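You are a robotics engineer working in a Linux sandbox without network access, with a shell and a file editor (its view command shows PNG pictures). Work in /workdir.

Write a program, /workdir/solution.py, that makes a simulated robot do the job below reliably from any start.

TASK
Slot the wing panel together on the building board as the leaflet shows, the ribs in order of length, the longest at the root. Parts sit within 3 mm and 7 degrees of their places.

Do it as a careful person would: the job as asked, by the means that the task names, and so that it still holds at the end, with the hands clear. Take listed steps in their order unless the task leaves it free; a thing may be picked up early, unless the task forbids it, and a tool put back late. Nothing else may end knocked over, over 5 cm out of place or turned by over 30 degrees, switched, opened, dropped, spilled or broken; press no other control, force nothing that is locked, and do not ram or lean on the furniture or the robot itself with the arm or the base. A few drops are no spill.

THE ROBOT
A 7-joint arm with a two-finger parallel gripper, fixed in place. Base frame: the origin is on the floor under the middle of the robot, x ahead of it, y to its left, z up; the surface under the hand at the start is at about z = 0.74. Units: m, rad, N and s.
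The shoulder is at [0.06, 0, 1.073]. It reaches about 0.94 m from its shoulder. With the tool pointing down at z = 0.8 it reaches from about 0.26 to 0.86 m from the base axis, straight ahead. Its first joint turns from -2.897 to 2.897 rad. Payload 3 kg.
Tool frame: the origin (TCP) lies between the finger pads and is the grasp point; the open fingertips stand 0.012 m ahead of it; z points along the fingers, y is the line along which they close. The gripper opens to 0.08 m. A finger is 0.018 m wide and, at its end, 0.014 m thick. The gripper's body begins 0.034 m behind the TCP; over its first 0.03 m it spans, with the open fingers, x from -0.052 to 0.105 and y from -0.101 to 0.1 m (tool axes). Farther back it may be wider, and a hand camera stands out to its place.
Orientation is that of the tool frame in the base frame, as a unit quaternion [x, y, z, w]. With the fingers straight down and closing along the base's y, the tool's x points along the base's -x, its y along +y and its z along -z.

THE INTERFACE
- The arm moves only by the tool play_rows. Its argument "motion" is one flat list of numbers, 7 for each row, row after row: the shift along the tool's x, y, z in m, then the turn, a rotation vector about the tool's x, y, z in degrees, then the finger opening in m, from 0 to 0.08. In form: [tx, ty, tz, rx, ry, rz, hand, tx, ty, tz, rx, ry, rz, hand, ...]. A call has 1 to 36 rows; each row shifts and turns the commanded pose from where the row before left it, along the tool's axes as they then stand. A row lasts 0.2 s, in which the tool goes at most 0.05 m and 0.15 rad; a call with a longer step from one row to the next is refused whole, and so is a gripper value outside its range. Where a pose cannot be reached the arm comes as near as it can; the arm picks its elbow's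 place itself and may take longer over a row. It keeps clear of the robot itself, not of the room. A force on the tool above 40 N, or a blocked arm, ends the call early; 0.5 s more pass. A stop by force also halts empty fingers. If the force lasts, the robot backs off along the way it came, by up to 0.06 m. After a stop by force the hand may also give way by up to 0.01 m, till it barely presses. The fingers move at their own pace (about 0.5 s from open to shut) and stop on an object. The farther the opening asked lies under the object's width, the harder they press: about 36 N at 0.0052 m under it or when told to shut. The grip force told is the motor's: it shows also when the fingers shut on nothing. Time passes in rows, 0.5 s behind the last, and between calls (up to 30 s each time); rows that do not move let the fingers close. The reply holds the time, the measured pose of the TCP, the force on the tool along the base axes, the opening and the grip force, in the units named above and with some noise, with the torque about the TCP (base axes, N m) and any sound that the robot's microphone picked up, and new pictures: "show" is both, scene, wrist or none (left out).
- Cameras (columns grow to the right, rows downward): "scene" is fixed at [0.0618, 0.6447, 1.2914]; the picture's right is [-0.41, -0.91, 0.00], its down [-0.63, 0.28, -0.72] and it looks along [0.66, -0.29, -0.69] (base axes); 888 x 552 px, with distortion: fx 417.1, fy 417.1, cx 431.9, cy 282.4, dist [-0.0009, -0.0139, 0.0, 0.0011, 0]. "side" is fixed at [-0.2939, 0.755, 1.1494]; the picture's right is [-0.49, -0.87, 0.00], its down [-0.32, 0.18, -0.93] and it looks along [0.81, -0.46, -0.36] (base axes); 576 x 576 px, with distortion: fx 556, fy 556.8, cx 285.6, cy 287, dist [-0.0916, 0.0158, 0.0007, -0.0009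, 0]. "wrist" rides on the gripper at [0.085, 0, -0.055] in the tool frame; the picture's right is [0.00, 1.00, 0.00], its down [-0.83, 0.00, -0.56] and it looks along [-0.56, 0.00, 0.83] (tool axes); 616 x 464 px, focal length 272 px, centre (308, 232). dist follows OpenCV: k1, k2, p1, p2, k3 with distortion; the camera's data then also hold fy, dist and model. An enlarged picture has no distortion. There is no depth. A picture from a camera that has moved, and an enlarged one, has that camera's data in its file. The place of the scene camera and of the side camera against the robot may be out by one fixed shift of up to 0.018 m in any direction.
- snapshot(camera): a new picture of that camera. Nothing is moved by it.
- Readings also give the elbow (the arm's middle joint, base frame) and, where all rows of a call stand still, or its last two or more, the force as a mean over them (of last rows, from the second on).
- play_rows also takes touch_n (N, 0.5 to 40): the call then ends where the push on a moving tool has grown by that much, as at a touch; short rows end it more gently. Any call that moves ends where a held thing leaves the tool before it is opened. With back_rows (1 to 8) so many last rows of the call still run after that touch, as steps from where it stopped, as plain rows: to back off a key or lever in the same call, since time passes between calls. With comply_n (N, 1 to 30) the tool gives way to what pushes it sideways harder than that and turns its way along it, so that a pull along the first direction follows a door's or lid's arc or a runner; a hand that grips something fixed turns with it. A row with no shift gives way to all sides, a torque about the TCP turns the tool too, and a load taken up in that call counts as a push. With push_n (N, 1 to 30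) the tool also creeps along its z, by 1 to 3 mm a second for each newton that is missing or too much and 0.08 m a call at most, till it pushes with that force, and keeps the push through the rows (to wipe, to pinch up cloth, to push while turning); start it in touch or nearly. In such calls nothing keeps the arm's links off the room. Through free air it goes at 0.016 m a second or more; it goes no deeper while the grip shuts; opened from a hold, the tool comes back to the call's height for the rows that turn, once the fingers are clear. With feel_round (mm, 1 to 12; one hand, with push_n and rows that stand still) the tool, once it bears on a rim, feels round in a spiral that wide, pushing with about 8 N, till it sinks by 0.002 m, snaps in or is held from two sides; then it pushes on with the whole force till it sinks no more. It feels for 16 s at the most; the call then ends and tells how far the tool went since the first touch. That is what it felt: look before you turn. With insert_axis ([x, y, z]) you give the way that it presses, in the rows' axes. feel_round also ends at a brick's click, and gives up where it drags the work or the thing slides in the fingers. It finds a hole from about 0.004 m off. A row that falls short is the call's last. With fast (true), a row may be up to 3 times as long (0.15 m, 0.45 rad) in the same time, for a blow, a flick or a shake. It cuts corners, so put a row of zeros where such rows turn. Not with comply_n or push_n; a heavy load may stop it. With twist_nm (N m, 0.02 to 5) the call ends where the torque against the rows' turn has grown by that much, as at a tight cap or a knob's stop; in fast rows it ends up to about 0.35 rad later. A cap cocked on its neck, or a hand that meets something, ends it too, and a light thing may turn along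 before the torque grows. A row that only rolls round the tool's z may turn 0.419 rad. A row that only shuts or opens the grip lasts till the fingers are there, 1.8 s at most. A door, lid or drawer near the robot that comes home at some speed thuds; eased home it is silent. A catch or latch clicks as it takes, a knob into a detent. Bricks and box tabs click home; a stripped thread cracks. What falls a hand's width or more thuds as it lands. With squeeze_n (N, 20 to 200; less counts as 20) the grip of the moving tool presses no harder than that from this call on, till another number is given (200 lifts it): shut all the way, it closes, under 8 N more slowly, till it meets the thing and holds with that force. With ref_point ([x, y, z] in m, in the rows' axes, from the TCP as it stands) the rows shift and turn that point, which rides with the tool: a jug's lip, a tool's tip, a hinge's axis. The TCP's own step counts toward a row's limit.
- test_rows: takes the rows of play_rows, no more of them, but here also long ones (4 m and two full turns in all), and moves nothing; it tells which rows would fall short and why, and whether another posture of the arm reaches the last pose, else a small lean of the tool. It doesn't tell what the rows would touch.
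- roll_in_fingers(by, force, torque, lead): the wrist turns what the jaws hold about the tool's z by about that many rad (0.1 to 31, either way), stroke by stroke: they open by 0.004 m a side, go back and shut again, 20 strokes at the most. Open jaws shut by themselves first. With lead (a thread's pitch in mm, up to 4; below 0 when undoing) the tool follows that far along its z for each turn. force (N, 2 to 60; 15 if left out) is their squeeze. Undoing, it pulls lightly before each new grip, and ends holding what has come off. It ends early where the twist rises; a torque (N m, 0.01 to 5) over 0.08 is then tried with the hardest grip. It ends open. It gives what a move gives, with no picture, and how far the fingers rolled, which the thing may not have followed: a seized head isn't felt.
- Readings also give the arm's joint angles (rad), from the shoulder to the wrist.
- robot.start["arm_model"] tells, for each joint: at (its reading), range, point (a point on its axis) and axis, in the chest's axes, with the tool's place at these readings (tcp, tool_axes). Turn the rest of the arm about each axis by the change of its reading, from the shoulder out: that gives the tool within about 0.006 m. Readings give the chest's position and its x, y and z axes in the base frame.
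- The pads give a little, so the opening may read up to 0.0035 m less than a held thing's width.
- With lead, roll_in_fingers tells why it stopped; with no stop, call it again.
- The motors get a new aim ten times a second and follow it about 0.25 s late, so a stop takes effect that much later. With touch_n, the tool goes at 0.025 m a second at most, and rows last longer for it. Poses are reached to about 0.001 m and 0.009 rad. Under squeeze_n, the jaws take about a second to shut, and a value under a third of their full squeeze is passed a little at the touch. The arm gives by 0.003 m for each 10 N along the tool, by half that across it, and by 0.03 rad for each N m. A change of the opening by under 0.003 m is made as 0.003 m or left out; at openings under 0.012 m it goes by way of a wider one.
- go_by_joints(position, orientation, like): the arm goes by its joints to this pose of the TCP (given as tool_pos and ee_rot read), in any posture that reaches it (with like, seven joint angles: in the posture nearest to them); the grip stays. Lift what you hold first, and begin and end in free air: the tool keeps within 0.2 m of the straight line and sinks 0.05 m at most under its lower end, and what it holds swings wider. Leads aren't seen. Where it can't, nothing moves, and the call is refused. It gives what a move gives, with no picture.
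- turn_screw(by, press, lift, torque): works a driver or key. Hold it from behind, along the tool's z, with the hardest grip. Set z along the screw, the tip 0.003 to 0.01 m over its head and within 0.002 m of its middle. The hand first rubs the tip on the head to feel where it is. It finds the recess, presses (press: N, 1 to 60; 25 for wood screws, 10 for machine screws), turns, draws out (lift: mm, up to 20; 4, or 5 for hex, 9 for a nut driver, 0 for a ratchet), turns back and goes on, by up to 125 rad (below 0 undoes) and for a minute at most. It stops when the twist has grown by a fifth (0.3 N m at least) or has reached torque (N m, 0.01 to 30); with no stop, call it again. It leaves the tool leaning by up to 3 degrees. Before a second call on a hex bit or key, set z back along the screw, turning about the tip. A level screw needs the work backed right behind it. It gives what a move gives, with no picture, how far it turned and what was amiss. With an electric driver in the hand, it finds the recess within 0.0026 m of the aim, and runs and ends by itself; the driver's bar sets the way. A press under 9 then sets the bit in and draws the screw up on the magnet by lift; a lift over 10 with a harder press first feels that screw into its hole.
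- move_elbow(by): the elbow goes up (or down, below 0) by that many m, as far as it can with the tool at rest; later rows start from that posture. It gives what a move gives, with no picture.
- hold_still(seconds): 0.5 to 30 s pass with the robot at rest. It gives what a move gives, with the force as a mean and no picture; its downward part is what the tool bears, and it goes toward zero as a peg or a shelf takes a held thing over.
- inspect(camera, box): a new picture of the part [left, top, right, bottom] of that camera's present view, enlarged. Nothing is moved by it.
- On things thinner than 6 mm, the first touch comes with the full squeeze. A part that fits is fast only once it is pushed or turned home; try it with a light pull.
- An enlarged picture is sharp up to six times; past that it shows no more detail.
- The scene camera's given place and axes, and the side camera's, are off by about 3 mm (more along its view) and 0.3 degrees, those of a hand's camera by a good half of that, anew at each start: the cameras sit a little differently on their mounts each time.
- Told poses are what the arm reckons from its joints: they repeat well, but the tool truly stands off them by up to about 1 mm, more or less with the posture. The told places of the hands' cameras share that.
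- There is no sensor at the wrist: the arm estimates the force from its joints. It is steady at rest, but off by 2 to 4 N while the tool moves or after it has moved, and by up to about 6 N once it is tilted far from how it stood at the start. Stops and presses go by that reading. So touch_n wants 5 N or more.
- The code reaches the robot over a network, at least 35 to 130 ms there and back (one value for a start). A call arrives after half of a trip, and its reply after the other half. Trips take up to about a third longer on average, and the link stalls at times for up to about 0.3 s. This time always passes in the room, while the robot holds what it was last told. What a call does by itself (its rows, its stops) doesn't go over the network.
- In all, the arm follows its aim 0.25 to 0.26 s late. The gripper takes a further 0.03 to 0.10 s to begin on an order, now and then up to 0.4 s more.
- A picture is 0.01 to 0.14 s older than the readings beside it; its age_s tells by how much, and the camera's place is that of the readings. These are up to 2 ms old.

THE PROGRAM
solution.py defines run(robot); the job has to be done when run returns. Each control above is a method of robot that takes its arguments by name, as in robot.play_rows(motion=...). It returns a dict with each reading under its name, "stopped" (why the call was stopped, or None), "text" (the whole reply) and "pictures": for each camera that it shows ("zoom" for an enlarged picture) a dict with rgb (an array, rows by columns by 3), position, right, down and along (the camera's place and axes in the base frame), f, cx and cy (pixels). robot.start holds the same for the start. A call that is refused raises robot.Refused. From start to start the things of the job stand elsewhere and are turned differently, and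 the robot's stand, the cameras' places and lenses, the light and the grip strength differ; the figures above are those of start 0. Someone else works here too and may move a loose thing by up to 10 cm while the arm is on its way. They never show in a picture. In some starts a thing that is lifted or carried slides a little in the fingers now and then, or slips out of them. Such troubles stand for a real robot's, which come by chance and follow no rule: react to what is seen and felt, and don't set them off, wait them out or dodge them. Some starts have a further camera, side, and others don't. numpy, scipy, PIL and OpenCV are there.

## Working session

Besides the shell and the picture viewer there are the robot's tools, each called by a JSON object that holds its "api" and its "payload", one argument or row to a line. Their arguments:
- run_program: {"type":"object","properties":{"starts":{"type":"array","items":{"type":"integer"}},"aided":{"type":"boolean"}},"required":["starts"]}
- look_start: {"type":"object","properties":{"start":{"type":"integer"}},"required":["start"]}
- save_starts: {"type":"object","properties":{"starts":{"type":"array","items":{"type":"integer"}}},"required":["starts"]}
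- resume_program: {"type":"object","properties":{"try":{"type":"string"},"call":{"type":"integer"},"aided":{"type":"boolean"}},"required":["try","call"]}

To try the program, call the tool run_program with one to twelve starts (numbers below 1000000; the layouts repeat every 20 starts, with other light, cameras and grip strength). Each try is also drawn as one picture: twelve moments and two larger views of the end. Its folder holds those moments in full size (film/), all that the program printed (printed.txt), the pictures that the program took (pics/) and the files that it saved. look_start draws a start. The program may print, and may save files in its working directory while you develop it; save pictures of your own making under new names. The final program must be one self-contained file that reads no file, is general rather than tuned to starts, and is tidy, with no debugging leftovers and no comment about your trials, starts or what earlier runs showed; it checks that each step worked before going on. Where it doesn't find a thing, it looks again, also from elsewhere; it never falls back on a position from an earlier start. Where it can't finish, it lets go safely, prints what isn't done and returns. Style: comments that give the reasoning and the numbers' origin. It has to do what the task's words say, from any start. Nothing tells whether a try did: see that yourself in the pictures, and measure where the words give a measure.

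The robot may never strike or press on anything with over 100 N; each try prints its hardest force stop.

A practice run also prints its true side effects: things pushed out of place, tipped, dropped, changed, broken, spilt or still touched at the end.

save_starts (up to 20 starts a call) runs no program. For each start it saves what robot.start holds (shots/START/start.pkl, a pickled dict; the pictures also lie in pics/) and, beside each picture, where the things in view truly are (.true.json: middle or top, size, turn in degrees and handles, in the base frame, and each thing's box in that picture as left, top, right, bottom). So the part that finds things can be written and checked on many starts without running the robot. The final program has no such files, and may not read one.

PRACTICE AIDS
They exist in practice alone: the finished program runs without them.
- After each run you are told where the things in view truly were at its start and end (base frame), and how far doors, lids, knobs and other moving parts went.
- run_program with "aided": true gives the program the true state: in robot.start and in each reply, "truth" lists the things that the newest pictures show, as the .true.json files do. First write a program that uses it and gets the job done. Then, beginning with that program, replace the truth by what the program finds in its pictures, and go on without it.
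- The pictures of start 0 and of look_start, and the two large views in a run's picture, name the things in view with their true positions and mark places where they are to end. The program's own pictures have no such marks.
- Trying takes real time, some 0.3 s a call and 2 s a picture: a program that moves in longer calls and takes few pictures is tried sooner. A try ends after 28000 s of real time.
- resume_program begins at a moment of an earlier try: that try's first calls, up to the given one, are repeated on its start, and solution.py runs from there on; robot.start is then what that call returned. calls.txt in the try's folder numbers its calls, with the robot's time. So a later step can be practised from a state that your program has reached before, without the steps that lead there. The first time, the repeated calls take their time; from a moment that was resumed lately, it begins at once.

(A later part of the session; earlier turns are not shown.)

{"api": "run_program", "payload": {
  "starts": [6,9,10,11,13,14,15,16,17,18,19,20],
  "aided": true
}}

```text
start 6: the program ran to its end; ended at 509 s after 298 calls; force stops 0; side effects: none; picture: runs/009_start6/film.png
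truly, at the start (base frame, m): main spar middle [0.259, 0.622, 0.757], turned 45.0 degrees; low spar middle [0.282, 0.599, 0.755], turned 45.0 degrees; trailing edge middle [0.36, 0.521, 0.752], turned 45.0 degrees; leading edge middle [0.332, 0.549, 0.753], turned 45.0 degrees; carbon spar middle [0.306, 0.575, 0.751], turned 45.0 degrees; wing rib middle [0.684, 0.076, 0.759], turned 45.0 degrees; wing rib middle [0.791, 0.211, 0.759], turned 45.0 degrees; wing rib middle [0.622, 0.127, 0.759], turned 45.0 degrees; wing rib middle [0.814, 0.178, 0.759], turned 45.0 degrees; wing rib middle [0.702, 0.038, 0.759], turned 45.0 degrees; wing rib middle [0.643, 0.092, 0.759], turned 45.0 degrees; wing rib middle [0.75, 0.227, 0.759], turned 45.0 degrees; wing servo middle [0.491, 0.551, 0.755], turned 163.0 degrees; wing servo middle [0.899, 0.178, 0.755], turned 10.0 degrees; orange propeller middle [0.049, 0.593, 0.747], turned -45.0 degrees; white propeller middle [0.016, 0.561, 0.747], turned -45.0 degrees
truly, at the end (base frame, m): main spar middle [0.451, 0.289, 0.759], turned 135.0 degrees; low spar middle [0.476, 0.315, 0.757], turned 135.0 degrees; trailing edge middle [0.52, 0.359, 0.754], turned 127.0 degrees; leading edge middle [0.425, 0.263, 0.759], turned 135.0 degrees; carbon spar middle [0.451, 0.29, 0.774], turned 135.0 degrees; wing rib middle [0.369, 0.419, 0.763], turned 45.0 degrees; wing rib middle [0.402, 0.382, 0.763], turned 45.0 degrees; wing rib middle [0.435, 0.344, 0.763], turned 45.0 degrees; wing rib middle [0.468, 0.306, 0.763], turned 45.0 degrees; wing rib middle [0.501, 0.269, 0.763], turned 45.0 degrees; wing rib middle [0.534, 0.231, 0.763], turned 45.0 degrees; wing rib middle [0.567, 0.193, 0.763], turned 45.0 degrees; wing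 servo middle [0.491, 0.551, 0.755], turned 163.0 degrees; wing servo middle [0.899, 0.178, 0.755], turned 10.0 degrees; wing leaflet middle [0.791, 0.493, 0.873], turned -45.0 degrees; battery deck middle [0.207, 0.674, 0.748], turned -45.0 degrees
STOP 76.7 stopped in row 5: the force on the tool changed by as much as was asked; the commanded pose now lies on the row's line, as far along as the tool got
STOP 286.0 stopped in row 7: the force on the tool changed by as much as was asked; the commanded pose now lies on the row's line, as far along as the tool got
STOP 287.4 stopped in row 4: the force on the tool changed by as much as was asked; the commanded pose now lies on the row's line, as far along as the tool got
STOP 294.6 stopped in row 3: it sank and bears again, or is held from two sides; the commanded pose is now the measured one
servo skipped [-156.  214.    5.] 298 100 -54
servo skipped [397. 239.   5.] 145 -57 -82
STOP 481.5 stopped in row 4: the force on the tool changed by as much as was asked; the commanded pose now lies on the row's line, as far along as the tool got
clock 509.1

start 9: the program ran to its end; ended at 544 s after 313 calls; force stops 0; side effects: none; picture: runs/009_start9/film.png
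truly, at the start (base frame, m): main spar middle [0.246, 0.629, 0.749], turned 46.0 degrees; low spar middle [0.259, 0.572, 0.755], turned 49.0 degrees; trailing edge middle [0.355, 0.518, 0.752], turned 44.0 degrees; leading edge middle [0.332, 0.549, 0.753], turned 45.0 degrees; carbon spar middle [0.306, 0.575, 0.751], turned 45.0 degrees; wing rib middle [0.684, 0.076, 0.759], turned 45.0 degrees; wing rib middle [0.791, 0.211, 0.759], turned 45.0 degrees; wing rib middle [0.622, 0.127, 0.759], turned 45.0 degrees; wing rib middle [0.814, 0.178, 0.759], turned 45.0 degrees; wing rib middle [0.702, 0.038, 0.759], turned 45.0 degrees; wing rib middle [0.643, 0.092, 0.759], turned 45.0 degrees; wing rib middle [0.75, 0.227, 0.759], turned 45.0 degrees; wing servo middle [0.517, 0.509, 0.755], turned -72.0 degrees; wing servo middle [0.57, 0.418, 0.755], turned -163.0 degrees; white propeller middle [0.016, 0.561, 0.747], turned -45.0 degrees; orange propeller middle [0.049, 0.593, 0.747], turned -45.0 degrees
truly, at the end (base frame, m): main spar middle [0.451, 0.288, 0.759], turned 135.0 degrees; low spar middle [0.477, 0.313, 0.757], turned 135.0 degrees; trailing edge middle [0.521, 0.358, 0.754], turned 127.0 degrees; leading edge middle [0.425, 0.262, 0.759], turned 135.0 degrees; carbon spar middle [0.452, 0.286, 0.774], turned 135.0 degrees; wing rib middle [0.369, 0.418, 0.763], turned 45.0 degrees; wing rib middle [0.402, 0.38, 0.763], turned 46.0 degrees; wing rib middle [0.435, 0.342, 0.763], turned 44.0 degrees; wing rib middle [0.468, 0.304, 0.763], turned 45.0 degrees; wing rib middle [0.501, 0.266, 0.763], turned 45.0 degrees; wing rib middle [0.534, 0.229, 0.763], turned 45.0 degrees; wing rib middle [0.567, 0.191, 0.763], turned 45.0 degrees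; wing servo middle [0.411, 0.353, 0.766], turned -44.0 degrees; wing servo middle [0.57, 0.418, 0.755], turned -163.0 degrees; wing leaflet middle [0.705, 0.566, 0.873], turned -46.0 degrees; battery deck middle [0.207, 0.674, 0.748], turned -45.0 degrees
STOP 79.2 stopped in row 4: the force on the tool changed by as much as was asked; the commanded pose now lies on the row's line, as far along as the tool got
STOP 151.7 stopped in row 5: the force on the tool changed by as much as was asked; the commanded pose now lies on the row's line, as far along as the tool got
STOP 366.9 stopped in row 7: the force on the tool changed by as much as was asked; the commanded pose now lies on the row's line, as far along as the tool got
STOP 402.1 stopped in row 7: the force on the tool changed by as much as was asked; the commanded pose now lies on the row's line, as far along as the tool got
STOP 436.5 stopped in row 7: the force on the tool changed by as much as was asked; the commanded pose now lies on the row's line, as far along as the tool got
servo skipped [ -9. 176.   5.] -28 140 -13
clock 544.0

start 10: the program ran to its end; ended at 563 s after 319 calls; force stops 0; side effects: none; picture: runs/009_start10/film.png
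truly, at the start (base frame, m): main spar middle [0.266, 0.662, 0.749], turned 45.0 degrees; low spar middle [0.298, 0.633, 0.755], turned 46.0 degrees; trailing edge middle [0.36, 0.521, 0.752], turned 45.0 degrees; leading edge middle [0.332, 0.549, 0.753], turned 45.0 degrees; carbon spar middle [0.308, 0.568, 0.751], turned 45.0 degrees; wing rib middle [0.684, 0.076, 0.759], turned 45.0 degrees; wing rib middle [0.791, 0.211, 0.759], turned 45.0 degrees; wing rib middle [0.623, 0.111, 0.759], turned 49.0 degrees; wing rib middle [0.814, 0.178, 0.759], turned 45.0 degrees; wing rib middle [0.702, 0.038, 0.759], turned 45.0 degrees; wing rib middle [0.643, 0.092, 0.759], turned 45.0 degrees; wing rib middle [0.75, 0.227, 0.759], turned 45.0 degrees; wing servo middle [0.468, 0.494, 0.755], turned -40.0 degrees; wing servo middle [0.631, 0.435, 0.755], turned -109.0 degrees
truly, at the end (base frame, m): main spar middle [0.451, 0.289, 0.759], turned 135.0 degrees; low spar middle [0.476, 0.315, 0.757], turned 135.0 degrees; trailing edge middle [0.521, 0.358, 0.754], turned 127.0 degrees; leading edge middle [0.425, 0.264, 0.759], turned 135.0 degrees; carbon spar middle [0.308, 0.568, 0.751], turned 45.0 degrees; wing rib middle [0.37, 0.419, 0.763], turned 45.0 degrees; wing rib middle [0.402, 0.382, 0.763], turned 45.0 degrees; wing rib middle [0.435, 0.344, 0.763], turned 45.0 degrees; wing rib middle [0.468, 0.306, 0.763], turned 45.0 degrees; wing rib middle [0.501, 0.269, 0.763], turned 45.0 degrees; wing rib middle [0.534, 0.231, 0.763], turned 45.0 degrees; wing rib middle [0.566, 0.193, 0.763], turned 45.0 degrees; wing servo middle [0.412, 0.357, 0.766], turned -45.0 degrees; wing servo middle [0.631, 0.435, 0.755], turned -109.0 degrees; wing leaflet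 middle [0.723, 0.56, 0.873], turned -48.0 degrees; battery deck middle [0.207, 0.674, 0.748], turned -45.0 degrees
STOP 78.3 stopped in row 5: the force on the tool changed by as much as was asked; the commanded pose now lies on the row's line, as far along as the tool got
STOP 79.6 stopped in row 3: the force on the tool changed by as much as was asked; the commanded pose now lies on the row's line, as far along as the tool got
STOP 87.5 stopped in row 3: it sank and bears again, or is held from two sides; the commanded pose is now the measured one
STOP 122.8 stopped in row 5: the force on the tool changed by as much as was asked; the commanded pose now lies on the row's line, as far along as the tool got
STOP 159.8 stopped in row 5: the force on the tool changed by as much as was asked; the commanded pose now lies on the row's line, as far along as the tool got
STOP 198.1 stopped in row 7: the force on the tool changed by as much as was asked; the commanded pose now lies on the row's line, as far along as the tool got
STOP 199.4 stopped in row 3: the force on the tool changed by as much as was asked; the commanded pose now lies on the row's line, as far along as the tool got
STOP 203.7 stopped in row 3: it sank and bears again, or is held from two sides; the commanded pose is now the measured one
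STOP 274.8 stopped in row 7: the force on the tool changed by as much as was asked; the commanded pose now lies on the row's line, as far along as the tool got
STOP 276.3 stopped in row 4: the force on the tool changed by as much as was asked; the commanded pose now lies on the row's line, as far along as the tool got
servo skipped [ 24. 230.   5.] 26 82 -74
STOP 509.6 stopped in row 6: the force on the tool changed by as much as was asked; the commanded pose now lies on the row's line, as far along as the tool got
carbon LOST 531.0 [25.  0. 47.] [(array([-298.,   95.,    1.]), 90, 0)]
[(array([-298.,   95.,    1.]), 90, 0)]
clock 562.7

start 11: the program ran to its end; ended at 541 s after 306 calls; force stops 0; side effects: none; picture: runs/009_start11/film.png
truly, at the start (base frame, m): main spar middle [0.259, 0.693, 0.757], turned 45.0 degrees; low spar middle [0.282, 0.67, 0.755], turned 45.0 degrees; trailing edge middle [0.358, 0.6, 0.752], turned 44.0 degrees; leading edge middle [0.332, 0.62, 0.753], turned 45.0 degrees; carbon spar middle [0.306, 0.646, 0.751], turned 45.0 degrees; wing rib middle [0.684, 0.147, 0.759], turned 45.0 degrees; wing rib middle [0.791, 0.282, 0.759], turned 45.0 degrees; wing rib middle [0.622, 0.198, 0.759], turned 45.0 degrees; wing rib middle [0.814, 0.249, 0.759], turned 45.0 degrees; wing rib middle [0.702, 0.108, 0.759], turned 45.0 degrees; wing rib middle [0.643, 0.162, 0.759], turned 45.0 degrees; wing rib middle [0.75, 0.298, 0.759], turned 45.0 degrees; wing servo middle [0.304, 0.803, 0.755], turned -13.0 degrees; wing servo middle [0.712, 0.447, 0.755], turned 131.0 degrees
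truly, at the end (base frame, m): main spar middle [0.451, 0.36, 0.759], turned 135.0 degrees; low spar middle [0.477, 0.385, 0.757], turned 135.0 degrees; trailing edge middle [0.521, 0.429, 0.754], turned 127.0 degrees; leading edge middle [0.426, 0.333, 0.759], turned 135.0 degrees; carbon spar middle [0.453, 0.359, 0.774], turned 135.0 degrees; wing rib middle [0.37, 0.49, 0.763], turned 45.0 degrees; wing rib middle [0.402, 0.452, 0.763], turned 46.0 degrees; wing rib middle [0.435, 0.414, 0.763], turned 45.0 degrees; wing rib middle [0.468, 0.377, 0.763], turned 45.0 degrees; wing rib middle [0.501, 0.339, 0.763], turned 45.0 degrees; wing rib middle [0.534, 0.301, 0.763], turned 45.0 degrees; wing rib middle [0.567, 0.264, 0.763], turned 45.0 degrees; wing servo middle [0.304, 0.803, 0.755], turned -13.0 degrees; wing servo middle [0.712, 0.447, 0.755], turned 131.0 degrees; wing leaflet middle [0.744, 0.636, 0.873], turned -47.0 degrees; battery deck middle [0.207, 0.745, 0.748], turned -45.0 degrees
STOP 74.7 stopped in row 4: the force on the tool changed by as much as was asked; the commanded pose now lies on the row's line, as far along as the tool got
STOP 111.5 stopped in row 5: the force on the tool changed by as much as was asked; the commanded pose now lies on the row's line, as far along as the tool got
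STOP 112.7 stopped in row 3: the force on the tool changed by as much as was asked; the commanded pose now lies on the row's line, as far along as the tool got
STOP 119.3 stopped in row 3: it sank and bears again, or is held from two sides; the commanded pose is now the measured one
STOP 154.6 stopped in row 5: the force on the tool changed by as much as was asked; the commanded pose now lies on the row's line, as far along as the tool got
STOP 156.0 stopped in row 3: the force on the tool changed by as much as was asked; the commanded pose now lies on the row's line, as far along as the tool got
STOP 160.4 stopped in row 3: it sank and bears again, or is held from two sides; the commanded pose is now the measured one
STOP 197.2 stopped in row 6: the force on the tool changed by as much as was asked; the commanded pose now lies on the row's line, as far along as the tool got
STOP 267.3 stopped in row 7: the force on the tool changed by as much as was asked; the commanded pose now lies on the row's line, as far along as the tool got
STOP 268.7 stopped in row 4: the force on the tool changed by as much as was asked; the commanded pose now lies on the row's line, as far along as the tool got
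STOP 275.3 stopped in row 3: it sank and bears again, or is held from two sides; the commanded pose is now the measured one
STOP 413.8 stopped in row 7: the force on the tool changed by as much as was asked; the commanded pose now lies on the row's line, as far along as the tool got
STOP 415.0 stopped in row 3: the force on the tool changed by as much as was asked; the commanded pose now lies on the row's line, as far along as the tool got
STOP 426.6 stopped in row 3: it sank and bears again, or is held from two sides; the commanded pose is now the measured one
servo skipped [-419.  209.    5.] 122 -38 -38
servo skipped [121. 246.   5.] 266 10 -89
clock 541.2

start 13: the program ran to its end; ended at 589 s after 335 calls; force stops 1, the hardest at 40 N; side effects: none; picture: runs/009_start13/film.png
truly, at the start (base frame, m): main spar middle [0.158, 0.697, 0.749], turned 47.0 degrees; low spar middle [0.176, 0.634, 0.755], turned 45.0 degrees; trailing edge middle [0.252, 0.55, 0.752], turned 46.0 degrees; leading edge middle [0.227, 0.583, 0.753], turned 46.0 degrees; carbon spar middle [0.2, 0.61, 0.751], turned 45.0 degrees; wing rib middle [0.578, 0.111, 0.759], turned 45.0 degrees; wing rib middle [0.685, 0.247, 0.759], turned 45.0 degrees; wing rib middle [0.53, 0.151, 0.759], turned 42.0 degrees; wing rib middle [0.708, 0.213, 0.759], turned 45.0 degrees; wing rib middle [0.596, 0.073, 0.759], turned 45.0 degrees; wing rib middle [0.537, 0.127, 0.759], turned 45.0 degrees; wing rib middle [0.644, 0.263, 0.759], turned 45.0 degrees; wing servo middle [0.448, 0.49, 0.755], turned 1.0 degrees; wing servo middle [0.372, 0.557, 0.755], turned 16.0 degrees; wing leaflet middle [0.593, 0.631, 0.873], turned -49.0 degrees
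truly, at the end (base frame, m): main spar middle [0.345, 0.324, 0.759], turned 135.0 degrees; low spar middle [0.37, 0.35, 0.757], turned 135.0 degrees; trailing edge middle [0.415, 0.393, 0.754], turned 127.0 degrees; leading edge middle [0.319, 0.299, 0.759], turned 135.0 degrees; carbon spar middle [0.344, 0.326, 0.774], turned 135.0 degrees; wing rib middle [0.263, 0.455, 0.763], turned 45.0 degrees; wing rib middle [0.296, 0.417, 0.763], turned 45.0 degrees; wing rib middle [0.329, 0.379, 0.763], turned 45.0 degrees; wing rib middle [0.362, 0.341, 0.763], turned 45.0 degrees; wing rib middle [0.395, 0.304, 0.763], turned 45.0 degrees; wing rib middle [0.428, 0.266, 0.763], turned 45.0 degrees; wing rib middle [0.461, 0.228, 0.763], turned 45.0 degrees; wing servo middle [0.304, 0.39, 0.766], turned -45.0 degrees; wing servo middle [0.372, 0.556, 0.755], turned 16.0 degrees; wing leaflet middle [0.593, 0.631, 0.873], turned -49.0 degrees
STOP 74.5 stopped in row 5: the force on the tool changed by as much as was asked; the commanded pose now lies on the row's line, as far along as the tool got
STOP 75.9 stopped in row 2: the force on the tool changed by as much as was asked; the commanded pose now lies on the row's line, as far along as the tool got
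STOP 82.3 stopped in row 3: it sank and bears again, or is held from two sides; the commanded pose is now the measured one
STOP 116.5 stopped in row 5: the force on the tool changed by as much as was asked; the commanded pose now lies on the row's line, as far along as the tool got
STOP 158.4 stopped in row 5: the force on the tool changed by as much as was asked; the commanded pose now lies on the row's line, as far along as the tool got
STOP 159.6 stopped in row 3: the force on the tool changed by as much as was asked; the commanded pose now lies on the row's line, as far along as the tool got
STOP 166.8 stopped in row 3: it sank and bears again, or is held from two sides; the commanded pose is now the measured one
STOP 244.4 stopped in row 5: the force on the tool changed by as much as was asked; the commanded pose now lies on the row's line, as far along as the tool got
STOP 245.6 stopped in row 3: the force on the tool changed by as much as was asked; the commanded pose now lies on the row's line, as far along as the tool got
STOP 250.2 stopped in row 3: it sank and bears again, or is held from two sides; the commanded pose is now the measured one
STOP 319.4 stopped in row 7: the force on the tool changed by as much as was asked; the commanded pose now lies on the row's line, as far along as the tool got
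STOP 388.4 stopped in row 7: the force on the tool changed by as much as was asked; the commanded pose now lies on the row's line, as far along as the tool got
STOP 415.2 stopped in row 1: the force on the tool passed its limit at 40 N (the readings are from after the stop); the commanded pose is now the measured one
STOP 485.1 stopped in row 3: the held thing left the tool; the commanded pose is now the measured one
servo LOST 483.7 [-144.  183.   35.] [(array([-74.,  18.,  16.]), 0, 0), (array([-144.,  183.,    5.]), 61, 0)]
[(array([-74.,  18.,  16.]), 0, 0), (array([-144.,  183.,    5.]), 61, 0)]
clock 589.1

start 14: the program ran to its end; ended at 561 s after 317 calls; force stops 0; side effects: none; picture: runs/009_start14/film.png
truly, at the start (base frame, m): main spar middle [0.189, 0.825, 0.757], turned 45.0 degrees; low spar middle [0.211, 0.811, 0.755], turned 45.0 degrees; trailing edge middle [0.291, 0.739, 0.752], turned 44.0 degrees; leading edge middle [0.261, 0.762, 0.753], turned 45.0 degrees; carbon spar middle [0.238, 0.785, 0.751], turned 48.0 degrees; wing rib middle [0.613, 0.288, 0.759], turned 45.0 degrees; wing rib middle [0.72, 0.423, 0.759], turned 45.0 degrees; wing rib middle [0.545, 0.322, 0.759], turned 46.0 degrees; wing rib middle [0.744, 0.39, 0.759], turned 45.0 degrees; wing rib middle [0.632, 0.25, 0.759], turned 45.0 degrees; wing rib middle [0.573, 0.304, 0.759], turned 45.0 degrees; wing rib middle [0.68, 0.439, 0.759], turned 45.0 degrees; wing servo middle [0.628, 0.556, 0.755], turned -44.0 degrees; wing servo middle [0.459, 0.678, 0.755], turned -104.0 degrees; white propeller middle [-0.054, 0.773, 0.747], turned -45.0 degrees
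truly, at the end (base frame, m): main spar middle [0.189, 0.825, 0.757], turned 45.0 degrees; low spar middle [0.211, 0.811, 0.755], turned 45.0 degrees; trailing edge middle [0.45, 0.57, 0.754], turned 127.0 degrees; leading edge middle [0.354, 0.474, 0.759], turned 135.0 degrees; carbon spar middle [0.381, 0.498, 0.774], turned 135.0 degrees; wing rib middle [0.3, 0.628, 0.763], turned 49.0 degrees; wing rib middle [0.331, 0.592, 0.763], turned 46.0 degrees; wing rib middle [0.365, 0.553, 0.763], turned 46.0 degrees; wing rib middle [0.398, 0.515, 0.763], turned 44.0 degrees; wing rib middle [0.432, 0.477, 0.763], turned 45.0 degrees; wing rib middle [0.466, 0.438, 0.751], turned 44.0 degrees; wing rib middle [0.496, 0.402, 0.763], turned 45.0 degrees; wing servo middle [0.628, 0.556, 0.755], turned -44.0 degrees; wing servo middle [0.449, 0.46, 0.765], turned -45.0 degrees; wing leaflet middle [0.624, 0.815, 0.873], turned -47.0 degrees; battery deck middle [0.136, 0.886, 0.748], turned -45.0 degrees
STOP 74.3 stopped in row 4: the force on the tool changed by as much as was asked; the commanded pose now lies on the row's line, as far along as the tool got
main LOST 98.2 [-1.  0. 36.] [(array([-366.,   93.,    7.]), 90, 0)]
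[(array([-366.,   93.,    7.]), 90, 0)]
low LOST 122.2 [ 0. 36. 34.] [(array([-341.,   99.,    5.]), 90, 0)]
[(array([-341.,   99.,    5.]), 90, 0)]
STOP 227.3 stopped in row 7: the force on the tool changed by as much as was asked; the commanded pose now lies on the row's line, as far along as the tool got
STOP 279.8 stopped in row 7: the force on the tool changed by as much as was asked; the commanded pose now lies on the row's line, as far along as the tool got
STOP 397.8 stopped in row 7: the force on the tool changed by as much as was asked; the commanded pose now lies on the row's line, as far along as the tool got
servo skipped [134. 214.   5.] 91 6 1
STOP 444.5 stopped in row 7: the force on the tool changed by as much as was asked; the commanded pose now lies on the row's line, as far along as the tool got
MOVED ('wing rib', 0.116) [100.  16.  12.] [105.  16.   5.] 70 servo_done 450.7
STOP 478.4 stopped in row 5: the force on the tool changed by as much as was asked; the commanded pose now lies on the row's line, as far along as the tool got
STOP 480.2 stopped in row 7: the force on the tool changed by as much as was asked; the commanded pose now lies on the row's line, as far along as the tool got
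STOP 484.2 stopped in row 3: it sank and bears again, or is held from two sides; the commanded pose is now the measured one
MOVED ('wing rib', 0.138) [-52.  23.  12.] [-52.  28.  12.] 0 le_seat 484.2
MOVED ('wing rib', 0.116) [105.  16.   5.] [103.  16.   0.] 90 le_seat 484.2
STOP 522.2 stopped in row 5: the force on the tool changed by as much as was asked; the commanded pose now lies on the row's line, as far along as the tool got
STOP 532.2 stopped in row 3: it sank and bears again, or is held from two sides; the commanded pose is now the measured one
MOVED ('wing rib', 0.13) [-2. 25. 12.] [ 2. 22. 13.] 3 carbon_seat 532.2
clock 560.5

start 15: the program ran to its end; ended at 514 s after 297 calls; force stops 1, the hardest at 56 N; side effects: none; picture: runs/009_start15/film.png
truly, at the start (base frame, m): main spar middle [0.188, 0.693, 0.757], turned 45.0 degrees; low spar middle [0.211, 0.67, 0.755], turned 45.0 degrees; trailing edge middle [0.281, 0.59, 0.752], turned 45.0 degrees; leading edge middle [0.261, 0.62, 0.753], turned 45.0 degrees; carbon spar middle [0.232, 0.639, 0.751], turned 43.0 degrees; wing rib middle [0.613, 0.147, 0.759], turned 45.0 degrees; wing rib middle [0.72, 0.282, 0.759], turned 45.0 degrees; wing rib middle [0.549, 0.178, 0.759], turned 49.0 degrees; wing rib middle [0.744, 0.249, 0.759], turned 45.0 degrees; wing rib middle [0.632, 0.108, 0.759], turned 45.0 degrees; wing rib middle [0.573, 0.162, 0.759], turned 45.0 degrees; wing rib middle [0.68, 0.298, 0.759], turned 45.0 degrees; wing servo middle [0.514, 0.521, 0.755], turned 172.0 degrees; wing servo middle [0.645, 0.069, 0.755], turned 124.0 degrees
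truly, at the end (base frame, m): main spar middle [0.381, 0.359, 0.759], turned 135.0 degrees; low spar middle [0.212, 0.67, 0.755], turned 45.0 degrees; trailing edge middle [0.45, 0.43, 0.754], turned 127.0 degrees; leading edge middle [0.355, 0.334, 0.759], turned 135.0 degrees; carbon spar middle [0.381, 0.36, 0.774], turned 135.0 degrees; wing rib middle [0.299, 0.489, 0.763], turned 45.0 degrees; wing rib middle [0.332, 0.452, 0.763], turned 45.0 degrees; wing rib middle [0.365, 0.414, 0.763], turned 45.0 degrees; wing rib middle [0.398, 0.376, 0.763], turned 45.0 degrees; wing rib middle [0.431, 0.338, 0.763], turned 45.0 degrees; wing rib middle [0.464, 0.3, 0.763], turned 45.0 degrees; wing rib middle [0.497, 0.262, 0.763], turned 45.0 degrees; wing servo middle [0.514, 0.521, 0.755], turned 172.0 degrees; wing servo middle [0.645, 0.069, 0.755], turned 124.0 degrees; wing leaflet middle [0.67, 0.582, 0.873], turned -49.0 degrees; battery deck middle [0.136, 0.745, 0.748], turned -45.0 degrees
STOP 74.4 stopped in row 5: the force on the tool changed by as much as was asked; the commanded pose now lies on the row's line, as far along as the tool got
STOP 75.8 stopped in row 4: the force on the tool changed by as much as was asked; the commanded pose now lies on the row's line, as far along as the tool got
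STOP 79.5 stopped in row 3: it sank and bears again, or is held from two sides; the commanded pose is now the measured one
STOP 113.2 stopped in row 5: the force on the tool changed by as much as was asked; the commanded pose now lies on the row's line, as far along as the tool got
STOP 114.5 stopped in row 4: the force on the tool changed by as much as was asked; the commanded pose now lies on the row's line, as far along as the tool got
STOP 122.4 stopped in row 3: it sank and bears again, or is held from two sides; the commanded pose is now the measured one
STOP 152.6 stopped in row 4: the force on the tool changed by as much as was asked; the commanded pose now lies on the row's line, as far along as the tool got
low blocked on the way down [-0.7  0.1  9.5]
low LOST 153.7 [ 1. 37. 35.] [(array([-341.,   99.,    5.]), 90, 0)]
[(array([-341.,   99.,    5.]), 90, 0)]
STOP 398.5 stopped in row 7: the force on the tool changed by as much as was asked; the commanded pose now lies on the row's line, as far along as the tool got
servo skipped [-23. 208.   5.] 307 108 -42
STOP 426.9 stopped in row 26: the force on the tool passed its limit at 56 N (the readings are from after the stop); the commanded pose is now the measured one
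servo skipped [390. -18.   5.] 259 208 174
STOP 485.6 stopped in row 5: the force on the tool changed by as much as was asked; the commanded pose now lies on the row's line, as far along as the tool got
clock 513.8

start 16: the program ran to its end; ended at 539 s after 319 calls; force stops 0; side effects: none; picture: runs/009_start16/film.png
truly, at the start (base frame, m): main spar middle [0.188, 0.622, 0.757], turned 45.0 degrees; low spar middle [0.245, 0.621, 0.755], turned 45.0 degrees; trailing edge middle [0.29, 0.526, 0.752], turned 42.0 degrees; leading edge middle [0.261, 0.549, 0.753], turned 45.0 degrees; carbon spar middle [0.235, 0.575, 0.751], turned 45.0 degrees; wing rib middle [0.613, 0.076, 0.759], turned 45.0 degrees; wing rib middle [0.72, 0.211, 0.759], turned 45.0 degrees; wing rib middle [0.552, 0.127, 0.759], turned 45.0 degrees; wing rib middle [0.744, 0.178, 0.759], turned 45.0 degrees; wing rib middle [0.632, 0.038, 0.759], turned 45.0 degrees; wing rib middle [0.573, 0.092, 0.759], turned 45.0 degrees; wing rib middle [0.68, 0.227, 0.759], turned 45.0 degrees; wing servo middle [0.556, 0.392, 0.755], turned -59.0 degrees; wing servo middle [0.536, 0.46, 0.755], turned -66.0 degrees; white propeller middle [-0.054, 0.561, 0.747], turned -45.0 degrees; orange propeller middle [-0.022, 0.593, 0.747], turned -45.0 degrees
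truly, at the end (base frame, m): main spar middle [0.38, 0.289, 0.759], turned 135.0 degrees; low spar middle [0.405, 0.314, 0.757], turned 135.0 degrees; trailing edge middle [0.45, 0.358, 0.754], turned 127.0 degrees; leading edge middle [0.354, 0.262, 0.759], turned 135.0 degrees; carbon spar middle [0.38, 0.287, 0.774], turned 135.0 degrees; wing rib middle [0.298, 0.419, 0.763], turned 45.0 degrees; wing rib middle [0.331, 0.381, 0.763], turned 45.0 degrees; wing rib middle [0.363, 0.343, 0.763], turned 45.0 degrees; wing rib middle [0.396, 0.305, 0.763], turned 45.0 degrees; wing rib middle [0.429, 0.267, 0.763], turned 44.0 degrees; wing rib middle [0.462, 0.229, 0.763], turned 45.0 degrees; wing rib middle [0.495, 0.192, 0.763], turned 45.0 degrees; wing servo middle [0.338, 0.354, 0.766], turned -45.0 degrees; wing servo middle [0.536, 0.46, 0.755], turned -66.0 degrees; wing leaflet middle [0.682, 0.545, 0.873], turned -48.0 degrees; battery deck middle [0.136, 0.674, 0.748], turned -45.0 degrees
STOP 214.8 stopped in row 7: the force on the tool changed by as much as was asked; the commanded pose now lies on the row's line, as far along as the tool got
STOP 316.1 stopped in row 7: the force on the tool changed by as much as was asked; the commanded pose now lies on the row's line, as far along as the tool got
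STOP 317.5 stopped in row 4: the force on the tool changed by as much as was asked; the commanded pose now lies on the row's line, as far along as the tool got
STOP 323.7 stopped in row 3: it sank and bears again, or is held from two sides; the commanded pose is now the measured one
STOP 357.5 stopped in row 7: the force on the tool changed by as much as was asked; the commanded pose now lies on the row's line, as far along as the tool got
STOP 358.8 stopped in row 4: the force on the tool changed by as much as was asked; the commanded pose now lies on the row's line, as far along as the tool got
STOP 366.7 stopped in row 3: it sank and bears again, or is held from two sides; the commanded pose is now the measured one
STOP 433.5 stopped in row 6: the force on the tool changed by as much as was asked; the commanded pose now lies on the row's line, as far along as the tool got
servo skipped [-11. 234.   5.] 69 137 -50
STOP 509.8 stopped in row 4: the force on the tool changed by as much as was asked; the commanded pose now lies on the row's line, as far along as the tool got
clock 538.9

start 17: the program ran to its end; ended at 574 s after 322 calls; force stops 0; side effects: none; picture: runs/009_start17/film.png
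truly, at the start (base frame, m): main spar middle [0.223, 0.658, 0.757], turned 45.0 degrees; low spar middle [0.25, 0.624, 0.755], turned 45.0 degrees; trailing edge middle [0.306, 0.533, 0.752], turned 49.0 degrees; leading edge middle [0.296, 0.585, 0.753], turned 45.0 degrees; carbon spar middle [0.271, 0.61, 0.751], turned 45.0 degrees; wing rib middle [0.649, 0.111, 0.759], turned 45.0 degrees; wing rib middle [0.756, 0.247, 0.759], turned 45.0 degrees; wing rib middle [0.587, 0.163, 0.759], turned 45.0 degrees; wing rib middle [0.779, 0.213, 0.759], turned 45.0 degrees; wing rib middle [0.667, 0.073, 0.759], turned 45.0 degrees; wing rib middle [0.608, 0.127, 0.759], turned 45.0 degrees; wing rib middle [0.715, 0.263, 0.759], turned 45.0 degrees; wing servo middle [0.529, 0.469, 0.755], turned -125.0 degrees; wing servo middle [0.833, 0.19, 0.755], turned -60.0 degrees; orange propeller middle [0.013, 0.629, 0.747], turned -45.0 degrees; orange propeller middle [0.046, 0.661, 0.747], turned -45.0 degrees
truly, at the end (base frame, m): main spar middle [0.416, 0.324, 0.759], turned 135.0 degrees; low spar middle [0.442, 0.35, 0.757], turned 135.0 degrees; trailing edge middle [0.486, 0.394, 0.754], turned 127.0 degrees; leading edge middle [0.39, 0.298, 0.759], turned 135.0 degrees; carbon spar middle [0.416, 0.325, 0.774], turned 135.0 degrees; wing rib middle [0.334, 0.455, 0.763], turned 45.0 degrees; wing rib middle [0.368, 0.417, 0.763], turned 45.0 degrees; wing rib middle [0.4, 0.379, 0.763], turned 45.0 degrees; wing rib middle [0.433, 0.341, 0.763], turned 45.0 degrees; wing rib middle [0.466, 0.303, 0.763], turned 45.0 degrees; wing rib middle [0.499, 0.265, 0.763], turned 45.0 degrees; wing rib middle [0.532, 0.227, 0.763], turned 45.0 degrees; wing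 servo middle [0.377, 0.392, 0.766], turned -45.0 degrees; wing servo middle [0.833, 0.19, 0.755], turned -60.0 degrees; wing leaflet middle [0.666, 0.571, 0.873], turned -45.0 degrees
STOP 76.9 stopped in row 5: the force on the tool changed by as much as was asked; the commanded pose now lies on the row's line, as far along as the tool got
STOP 78.2 stopped in row 3: the force on the tool changed by as much as was asked; the commanded pose now lies on the row's line, as far along as the tool got
STOP 88.3 stopped in row 3: it sank and bears again, or is held from two sides; the commanded pose is now the measured one
STOP 123.7 stopped in row 5: the force on the tool changed by as much as was asked; the commanded pose now lies on the row's line, as far along as the tool got
STOP 125.1 stopped in row 4: the force on the tool changed by as much as was asked; the commanded pose now lies on the row's line, as far along as the tool got
STOP 129.8 stopped in row 3: it sank and bears again, or is held from two sides; the commanded pose is now the measured one
STOP 339.8 stopped in row 7: the force on the tool changed by as much as was asked; the commanded pose now lies on the row's line, as far along as the tool got
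STOP 450.3 stopped in row 7: the force on the tool changed by as much as was asked; the commanded pose now lies on the row's line, as far along as the tool got
servo skipped [391. 201.   5.] 75 5 -8
STOP 494.5 stopped in row 6: the force on the tool changed by as much as was asked; the commanded pose now lies on the row's line, as far along as the tool got
STOP 495.8 stopped in row 3: the force on the tool changed by as much as was asked; the commanded pose now lies on the row's line, as far along as the tool got
STOP 504.9 stopped in row 3: it sank and bears again, or is held from two sides; the commanded pose is now the measured one
STOP 540.3 stopped in row 4: the force on the tool changed by as much as was asked; the commanded pose now lies on the row's line, as far along as the tool got
STOP 541.5 stopped in row 3: the force on the tool changed by as much as was asked; the commanded pose now lies on the row's line, as far along as the tool got
STOP 545.8 stopped in row 3: it sank and bears again, or is held from two sides; the commanded pose is now the measured one
clock 573.9

start 18: the program ran to its end; ended at 535 s after 302 calls; force stops 0; side effects: none; picture: runs/009_start18/film.png
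truly, at the start (base frame, m): main spar middle [0.297, 0.643, 0.757], turned 45.0 degrees; low spar middle [0.282, 0.599, 0.755], turned 45.0 degrees; trailing edge middle [0.333, 0.499, 0.752], turned 46.0 degrees; leading edge middle [0.332, 0.549, 0.753], turned 45.0 degrees; carbon spar middle [0.31, 0.572, 0.751], turned 48.0 degrees; wing rib middle [0.684, 0.076, 0.759], turned 45.0 degrees; wing rib middle [0.791, 0.211, 0.759], turned 45.0 degrees; wing rib middle [0.624, 0.105, 0.759], turned 44.0 degrees; wing rib middle [0.814, 0.178, 0.759], turned 45.0 degrees; wing rib middle [0.702, 0.038, 0.759], turned 45.0 degrees; wing rib middle [0.643, 0.092, 0.759], turned 45.0 degrees; wing rib middle [0.75, 0.227, 0.759], turned 45.0 degrees; wing servo middle [0.539, 0.443, 0.755], turned 157.0 degrees; wing servo middle [0.631, 0.395, 0.755], turned -174.0 degrees
truly, at the end (base frame, m): main spar middle [0.452, 0.289, 0.759], turned 135.0 degrees; low spar middle [0.477, 0.314, 0.757], turned 135.0 degrees; trailing edge middle [0.521, 0.359, 0.754], turned 127.0 degrees; leading edge middle [0.426, 0.263, 0.759], turned 135.0 degrees; carbon spar middle [0.451, 0.289, 0.774], turned 135.0 degrees; wing rib middle [0.37, 0.419, 0.763], turned 45.0 degrees; wing rib middle [0.403, 0.381, 0.763], turned 45.0 degrees; wing rib middle [0.436, 0.343, 0.763], turned 45.0 degrees; wing rib middle [0.469, 0.306, 0.763], turned 45.0 degrees; wing rib middle [0.501, 0.268, 0.763], turned 45.0 degrees; wing rib middle [0.534, 0.23, 0.763], turned 45.0 degrees; wing rib middle [0.568, 0.192, 0.763], turned 45.0 degrees; wing servo middle [0.539, 0.443, 0.755], turned 157.0 degrees; wing servo middle [0.631, 0.395, 0.755], turned -174.0 degrees; wing leaflet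 middle [0.724, 0.528, 0.873], turned -49.0 degrees; battery deck middle [0.207, 0.674, 0.748], turned -45.0 degrees
STOP 77.5 stopped in row 5: the force on the tool changed by as much as was asked; the commanded pose now lies on the row's line, as far along as the tool got
STOP 113.1 stopped in row 5: the force on the tool changed by as much as was asked; the commanded pose now lies on the row's line, as far along as the tool got
STOP 149.5 stopped in row 5: the force on the tool changed by as much as was asked; the commanded pose now lies on the row's line, as far along as the tool got
STOP 150.9 stopped in row 2: the force on the tool changed by as much as was asked; the commanded pose now lies on the row's line, as far along as the tool got
STOP 158.1 stopped in row 3: it sank and bears again, or is held from two sides; the commanded pose is now the measured one
STOP 232.0 stopped in row 7: the force on the tool changed by as much as was asked; the commanded pose now lies on the row's line, as far along as the tool got
STOP 302.8 stopped in row 7: the force on the tool changed by as much as was asked; the commanded pose now lies on the row's line, as far along as the tool got
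STOP 340.4 stopped in row 7: the force on the tool changed by as much as was asked; the commanded pose now lies on the row's line, as far along as the tool got
STOP 410.5 stopped in row 7: the force on the tool changed by as much as was asked; the commanded pose now lies on the row's line, as far along as the tool got
STOP 412.0 stopped in row 4: the force on the tool changed by as much as was asked; the commanded pose now lies on the row's line, as far along as the tool got
STOP 419.6 stopped in row 3: it sank and bears again, or is held from two sides; the commanded pose is now the measured one
servo skipped [-45. 171.   5.] 292 146 -14
servo skipped [ 54. 202.   5.] -39 105 -34
STOP 471.2 stopped in row 6: the force on the tool changed by as much as was asked; the commanded pose now lies on the row's line, as far along as the tool got
clock 535.4

start 19: the program ran to its end; ended at 607 s after 317 calls; force stops 0; side effects: none; picture: runs/009_start19/film.png
truly, at the start (base frame, m): main spar middle [0.17, 0.757, 0.754], turned 48.0 degrees; low spar middle [0.176, 0.705, 0.755], turned 45.0 degrees; trailing edge middle [0.228, 0.595, 0.752], turned 41.0 degrees; leading edge middle [0.226, 0.655, 0.753], turned 45.0 degrees; carbon spar middle [0.2, 0.681, 0.751], turned 45.0 degrees; wing rib middle [0.578, 0.182, 0.759], turned 45.0 degrees; wing rib middle [0.685, 0.317, 0.759], turned 45.0 degrees; wing rib middle [0.523, 0.211, 0.759], turned 45.0 degrees; wing rib middle [0.708, 0.284, 0.759], turned 45.0 degrees; wing rib middle [0.596, 0.144, 0.759], turned 45.0 degrees; wing rib middle [0.537, 0.198, 0.759], turned 45.0 degrees; wing rib middle [0.644, 0.333, 0.759], turned 45.0 degrees; wing servo middle [0.435, 0.585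, 0.755], turned 107.0 degrees; wing servo middle [0.526, 0.504, 0.755], turned 18.0 degrees; white propeller middle [-0.09, 0.667, 0.747], turned -45.0 degrees
truly, at the end (base frame, m): main spar middle [0.345, 0.395, 0.759], turned 135.0 degrees; low spar middle [0.371, 0.421, 0.757], turned 135.0 degrees; trailing edge middle [0.415, 0.464, 0.754], turned 127.0 degrees; leading edge middle [0.319, 0.369, 0.759], turned 135.0 degrees; carbon spar middle [0.346, 0.395, 0.774], turned 135.0 degrees; wing rib middle [0.264, 0.525, 0.763], turned 45.0 degrees; wing rib middle [0.297, 0.488, 0.763], turned 45.0 degrees; wing rib middle [0.33, 0.45, 0.763], turned 45.0 degrees; wing rib middle [0.362, 0.412, 0.763], turned 45.0 degrees; wing rib middle [0.395, 0.374, 0.763], turned 45.0 degrees; wing rib middle [0.428, 0.336, 0.763], turned 46.0 degrees; wing rib middle [0.461, 0.298, 0.763], turned 45.0 degrees; wing servo middle [0.435, 0.585, 0.755], turned 107.0 degrees; wing servo middle [0.526, 0.504, 0.755], turned 18.0 degrees; wing leaflet middle [0.652, 0.639, 0.873], turned -48.0 degrees
 now the measured one
STOP 270.5 stopped in row 7: the force on the tool changed by as much as was asked; the commanded pose now lies on the row's line, as far along as the tool got
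STOP 272.0 stopped in row 4: the force on the tool changed by as much as was asked; the commanded pose now lies on the row's line, as far along as the tool got
STOP 280.0 stopped in row 3: it sank and bears again, or is held from two sides; the commanded pose is now the measured one
STOP 314.6 stopped in row 7: the force on the tool changed by as much as was asked; the commanded pose now lies on the row's line, as far along as the tool got
STOP 316.1 stopped in row 5: the force on the tool changed by as much as was asked; the commanded pose now lies on the row's line, as far along as the tool got
STOP 320.4 stopped in row 3: it sank and bears again, or is held from two sides; the commanded pose is now the measured one
STOP 355.9 stopped in row 7: the force on the tool changed by as much as was asked; the commanded pose now lies on the row's line, as far along as the tool got
STOP 357.3 stopped in row 4: the force on the tool changed by as much as was asked; the commanded pose now lies on the row's line, as far along as the tool got
STOP 362.4 stopped in row 3: it sank and bears again, or is held from two sides; the commanded pose is now the measured one
STOP 396.8 stopped in row 7: the force on the tool changed by as much as was asked; the commanded pose now lies on the row's line, as far along as the tool got
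STOP 398.2 stopped in row 4: the force on the tool changed by as much as was asked; the commanded pose now lies on the row's line, as far along as the tool got
STOP 402.8 stopped in row 3: it sank and bears again, or is held from two sides; the commanded pose is now the measured one
STOP 470.1 stopped in row 7: the force on the tool changed by as much as was asked; the commanded pose now lies on the row's line, as far along as the tool got
STOP 471.4 stopped in row 4: the force on the tool changed by as much as was asked; the commanded pose now lies on the row's line, as far along as the tool got
STOP 479.6 stopped in row 3: it sank and bears again, or is held from two sides; the commanded pose is now the measured one
servo skipped [-72. 197.   5.] 242 104 -37
servo skipped [ 50. 204.   5.] 153 113 -48
STOP 537.7 stopped in row 4: the force on the tool changed by as much as was asked; the commanded pose now lies on the row's line, as far along as the tool got
clock 607.2

start 20: the program ran to its end; ended at 600 s after 325 calls; force stops 0; side effects: none; picture: runs/009_start20/film.png
truly, at the start (base frame, m): main spar middle [0.223, 0.581, 0.757], turned 47.0 degrees; low spar middle [0.247, 0.564, 0.755], turned 45.0 degrees; trailing edge middle [0.354, 0.503, 0.752], turned 43.0 degrees; leading edge middle [0.304, 0.515, 0.753], turned 44.0 degrees; carbon spar middle [0.271, 0.54, 0.751], turned 45.0 degrees; wing rib middle [0.649, 0.04, 0.759], turned 45.0 degrees; wing rib middle [0.756, 0.176, 0.759], turned 45.0 degrees; wing rib middle [0.587, 0.092, 0.759], turned 45.0 degrees; wing rib middle [0.779, 0.143, 0.759], turned 45.0 degrees; wing rib middle [0.667, 0.002, 0.759], turned 45.0 degrees; wing rib middle [0.608, 0.056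, 0.759], turned 45.0 degrees; wing rib middle [0.715, 0.192, 0.759], turned 45.0 degrees; wing servo middle [0.472, 0.501, 0.755], turned 45.0 degrees; wing servo middle [0.606, 0.303, 0.755], turned 104.0 degrees; wing leaflet middle [0.71, 0.467, 0.873], turned -47.0 degrees
truly, at the end (base frame, m): main spar middle [0.416, 0.254, 0.759], turned 135.0 degrees; low spar middle [0.441, 0.279, 0.757], turned 135.0 degrees; trailing edge middle [0.486, 0.322, 0.754], turned 127.0 degrees; leading edge middle [0.391, 0.228, 0.759], turned 135.0 degrees; carbon spar middle [0.417, 0.253, 0.774], turned 135.0 degrees; wing rib middle [0.334, 0.384, 0.763], turned 45.0 degrees; wing rib middle [0.367, 0.346, 0.763], turned 45.0 degrees; wing rib middle [0.4, 0.309, 0.763], turned 45.0 degrees; wing rib middle [0.433, 0.271, 0.763], turned 45.0 degrees; wing rib middle [0.466, 0.233, 0.763], turned 45.0 degrees; wing rib middle [0.498, 0.195, 0.763], turned 45.0 degrees; wing rib middle [0.532, 0.157, 0.763], turned 45.0 degrees; wing servo middle [0.472, 0.501, 0.755], turned 45.0 degrees; wing servo middle [0.482, 0.214, 0.766], turned -45.0 degrees; wing leaflet middle [0.71, 0.467, 0.873], turned -47.0 degrees; battery deck middle [0.172, 0.639, 0.748], turned -45.0 degrees
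 pose now lies on the row's line, as far along as the tool got
STOP 85.8 stopped in row 3: it sank and bears again, or is held from two sides; the commanded pose is now the measured one
STOP 120.7 stopped in row 5: the force on the tool changed by as much as was asked; the commanded pose now lies on the row's line, as far along as the tool got
STOP 122.2 stopped in row 4: the force on the tool changed by as much as was asked; the commanded pose now lies on the row's line, as far along as the tool got
STOP 135.7 stopped in row 3: it sank and bears again, or is held from two sides; the commanded pose is now the measured one
STOP 170.6 stopped in row 5: the force on the tool changed by as much as was asked; the commanded pose now lies on the row's line, as far along as the tool got
STOP 172.2 stopped in row 4: the force on the tool changed by as much as was asked; the commanded pose now lies on the row's line, as far along as the tool got
STOP 180.6 stopped in row 3: it sank and bears again, or is held from two sides; the commanded pose is now the measured one
STOP 217.3 stopped in row 7: the force on the tool changed by as much as was asked; the commanded pose now lies on the row's line, as far along as the tool got
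STOP 218.6 stopped in row 4: the force on the tool changed by as much as was asked; the commanded pose now lies on the row's line, as far along as the tool got
STOP 225.5 stopped in row 3: it sank and bears again, or is held from two sides; the commanded pose is now the measured one
STOP 331.6 stopped in row 7: the force on the tool changed by as much as was asked; the commanded pose now lies on the row's line, as far along as the tool got
STOP 333.5 stopped in row 4: the force on the tool changed by as much as was asked; the commanded pose now lies on the row's line, as far along as the tool got
STOP 369.0 stopped in row 7: the force on the tool changed by as much as was asked; the commanded pose now lies on the row's line, as far along as the tool got
STOP 403.1 stopped in row 6: the force on the tool changed by as much as was asked; the commanded pose now lies on the row's line, as far along as the tool got
STOP 404.6 stopped in row 4: the force on the tool changed by as much as was asked; the commanded pose now lies on the row's line, as far along as the tool got
STOP 411.2 stopped in row 3: it sank and bears again, or is held from two sides; the commanded pose is now the measured one
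servo skipped [-135.  213.    5.] 180 150 -46
clock 599.6
```

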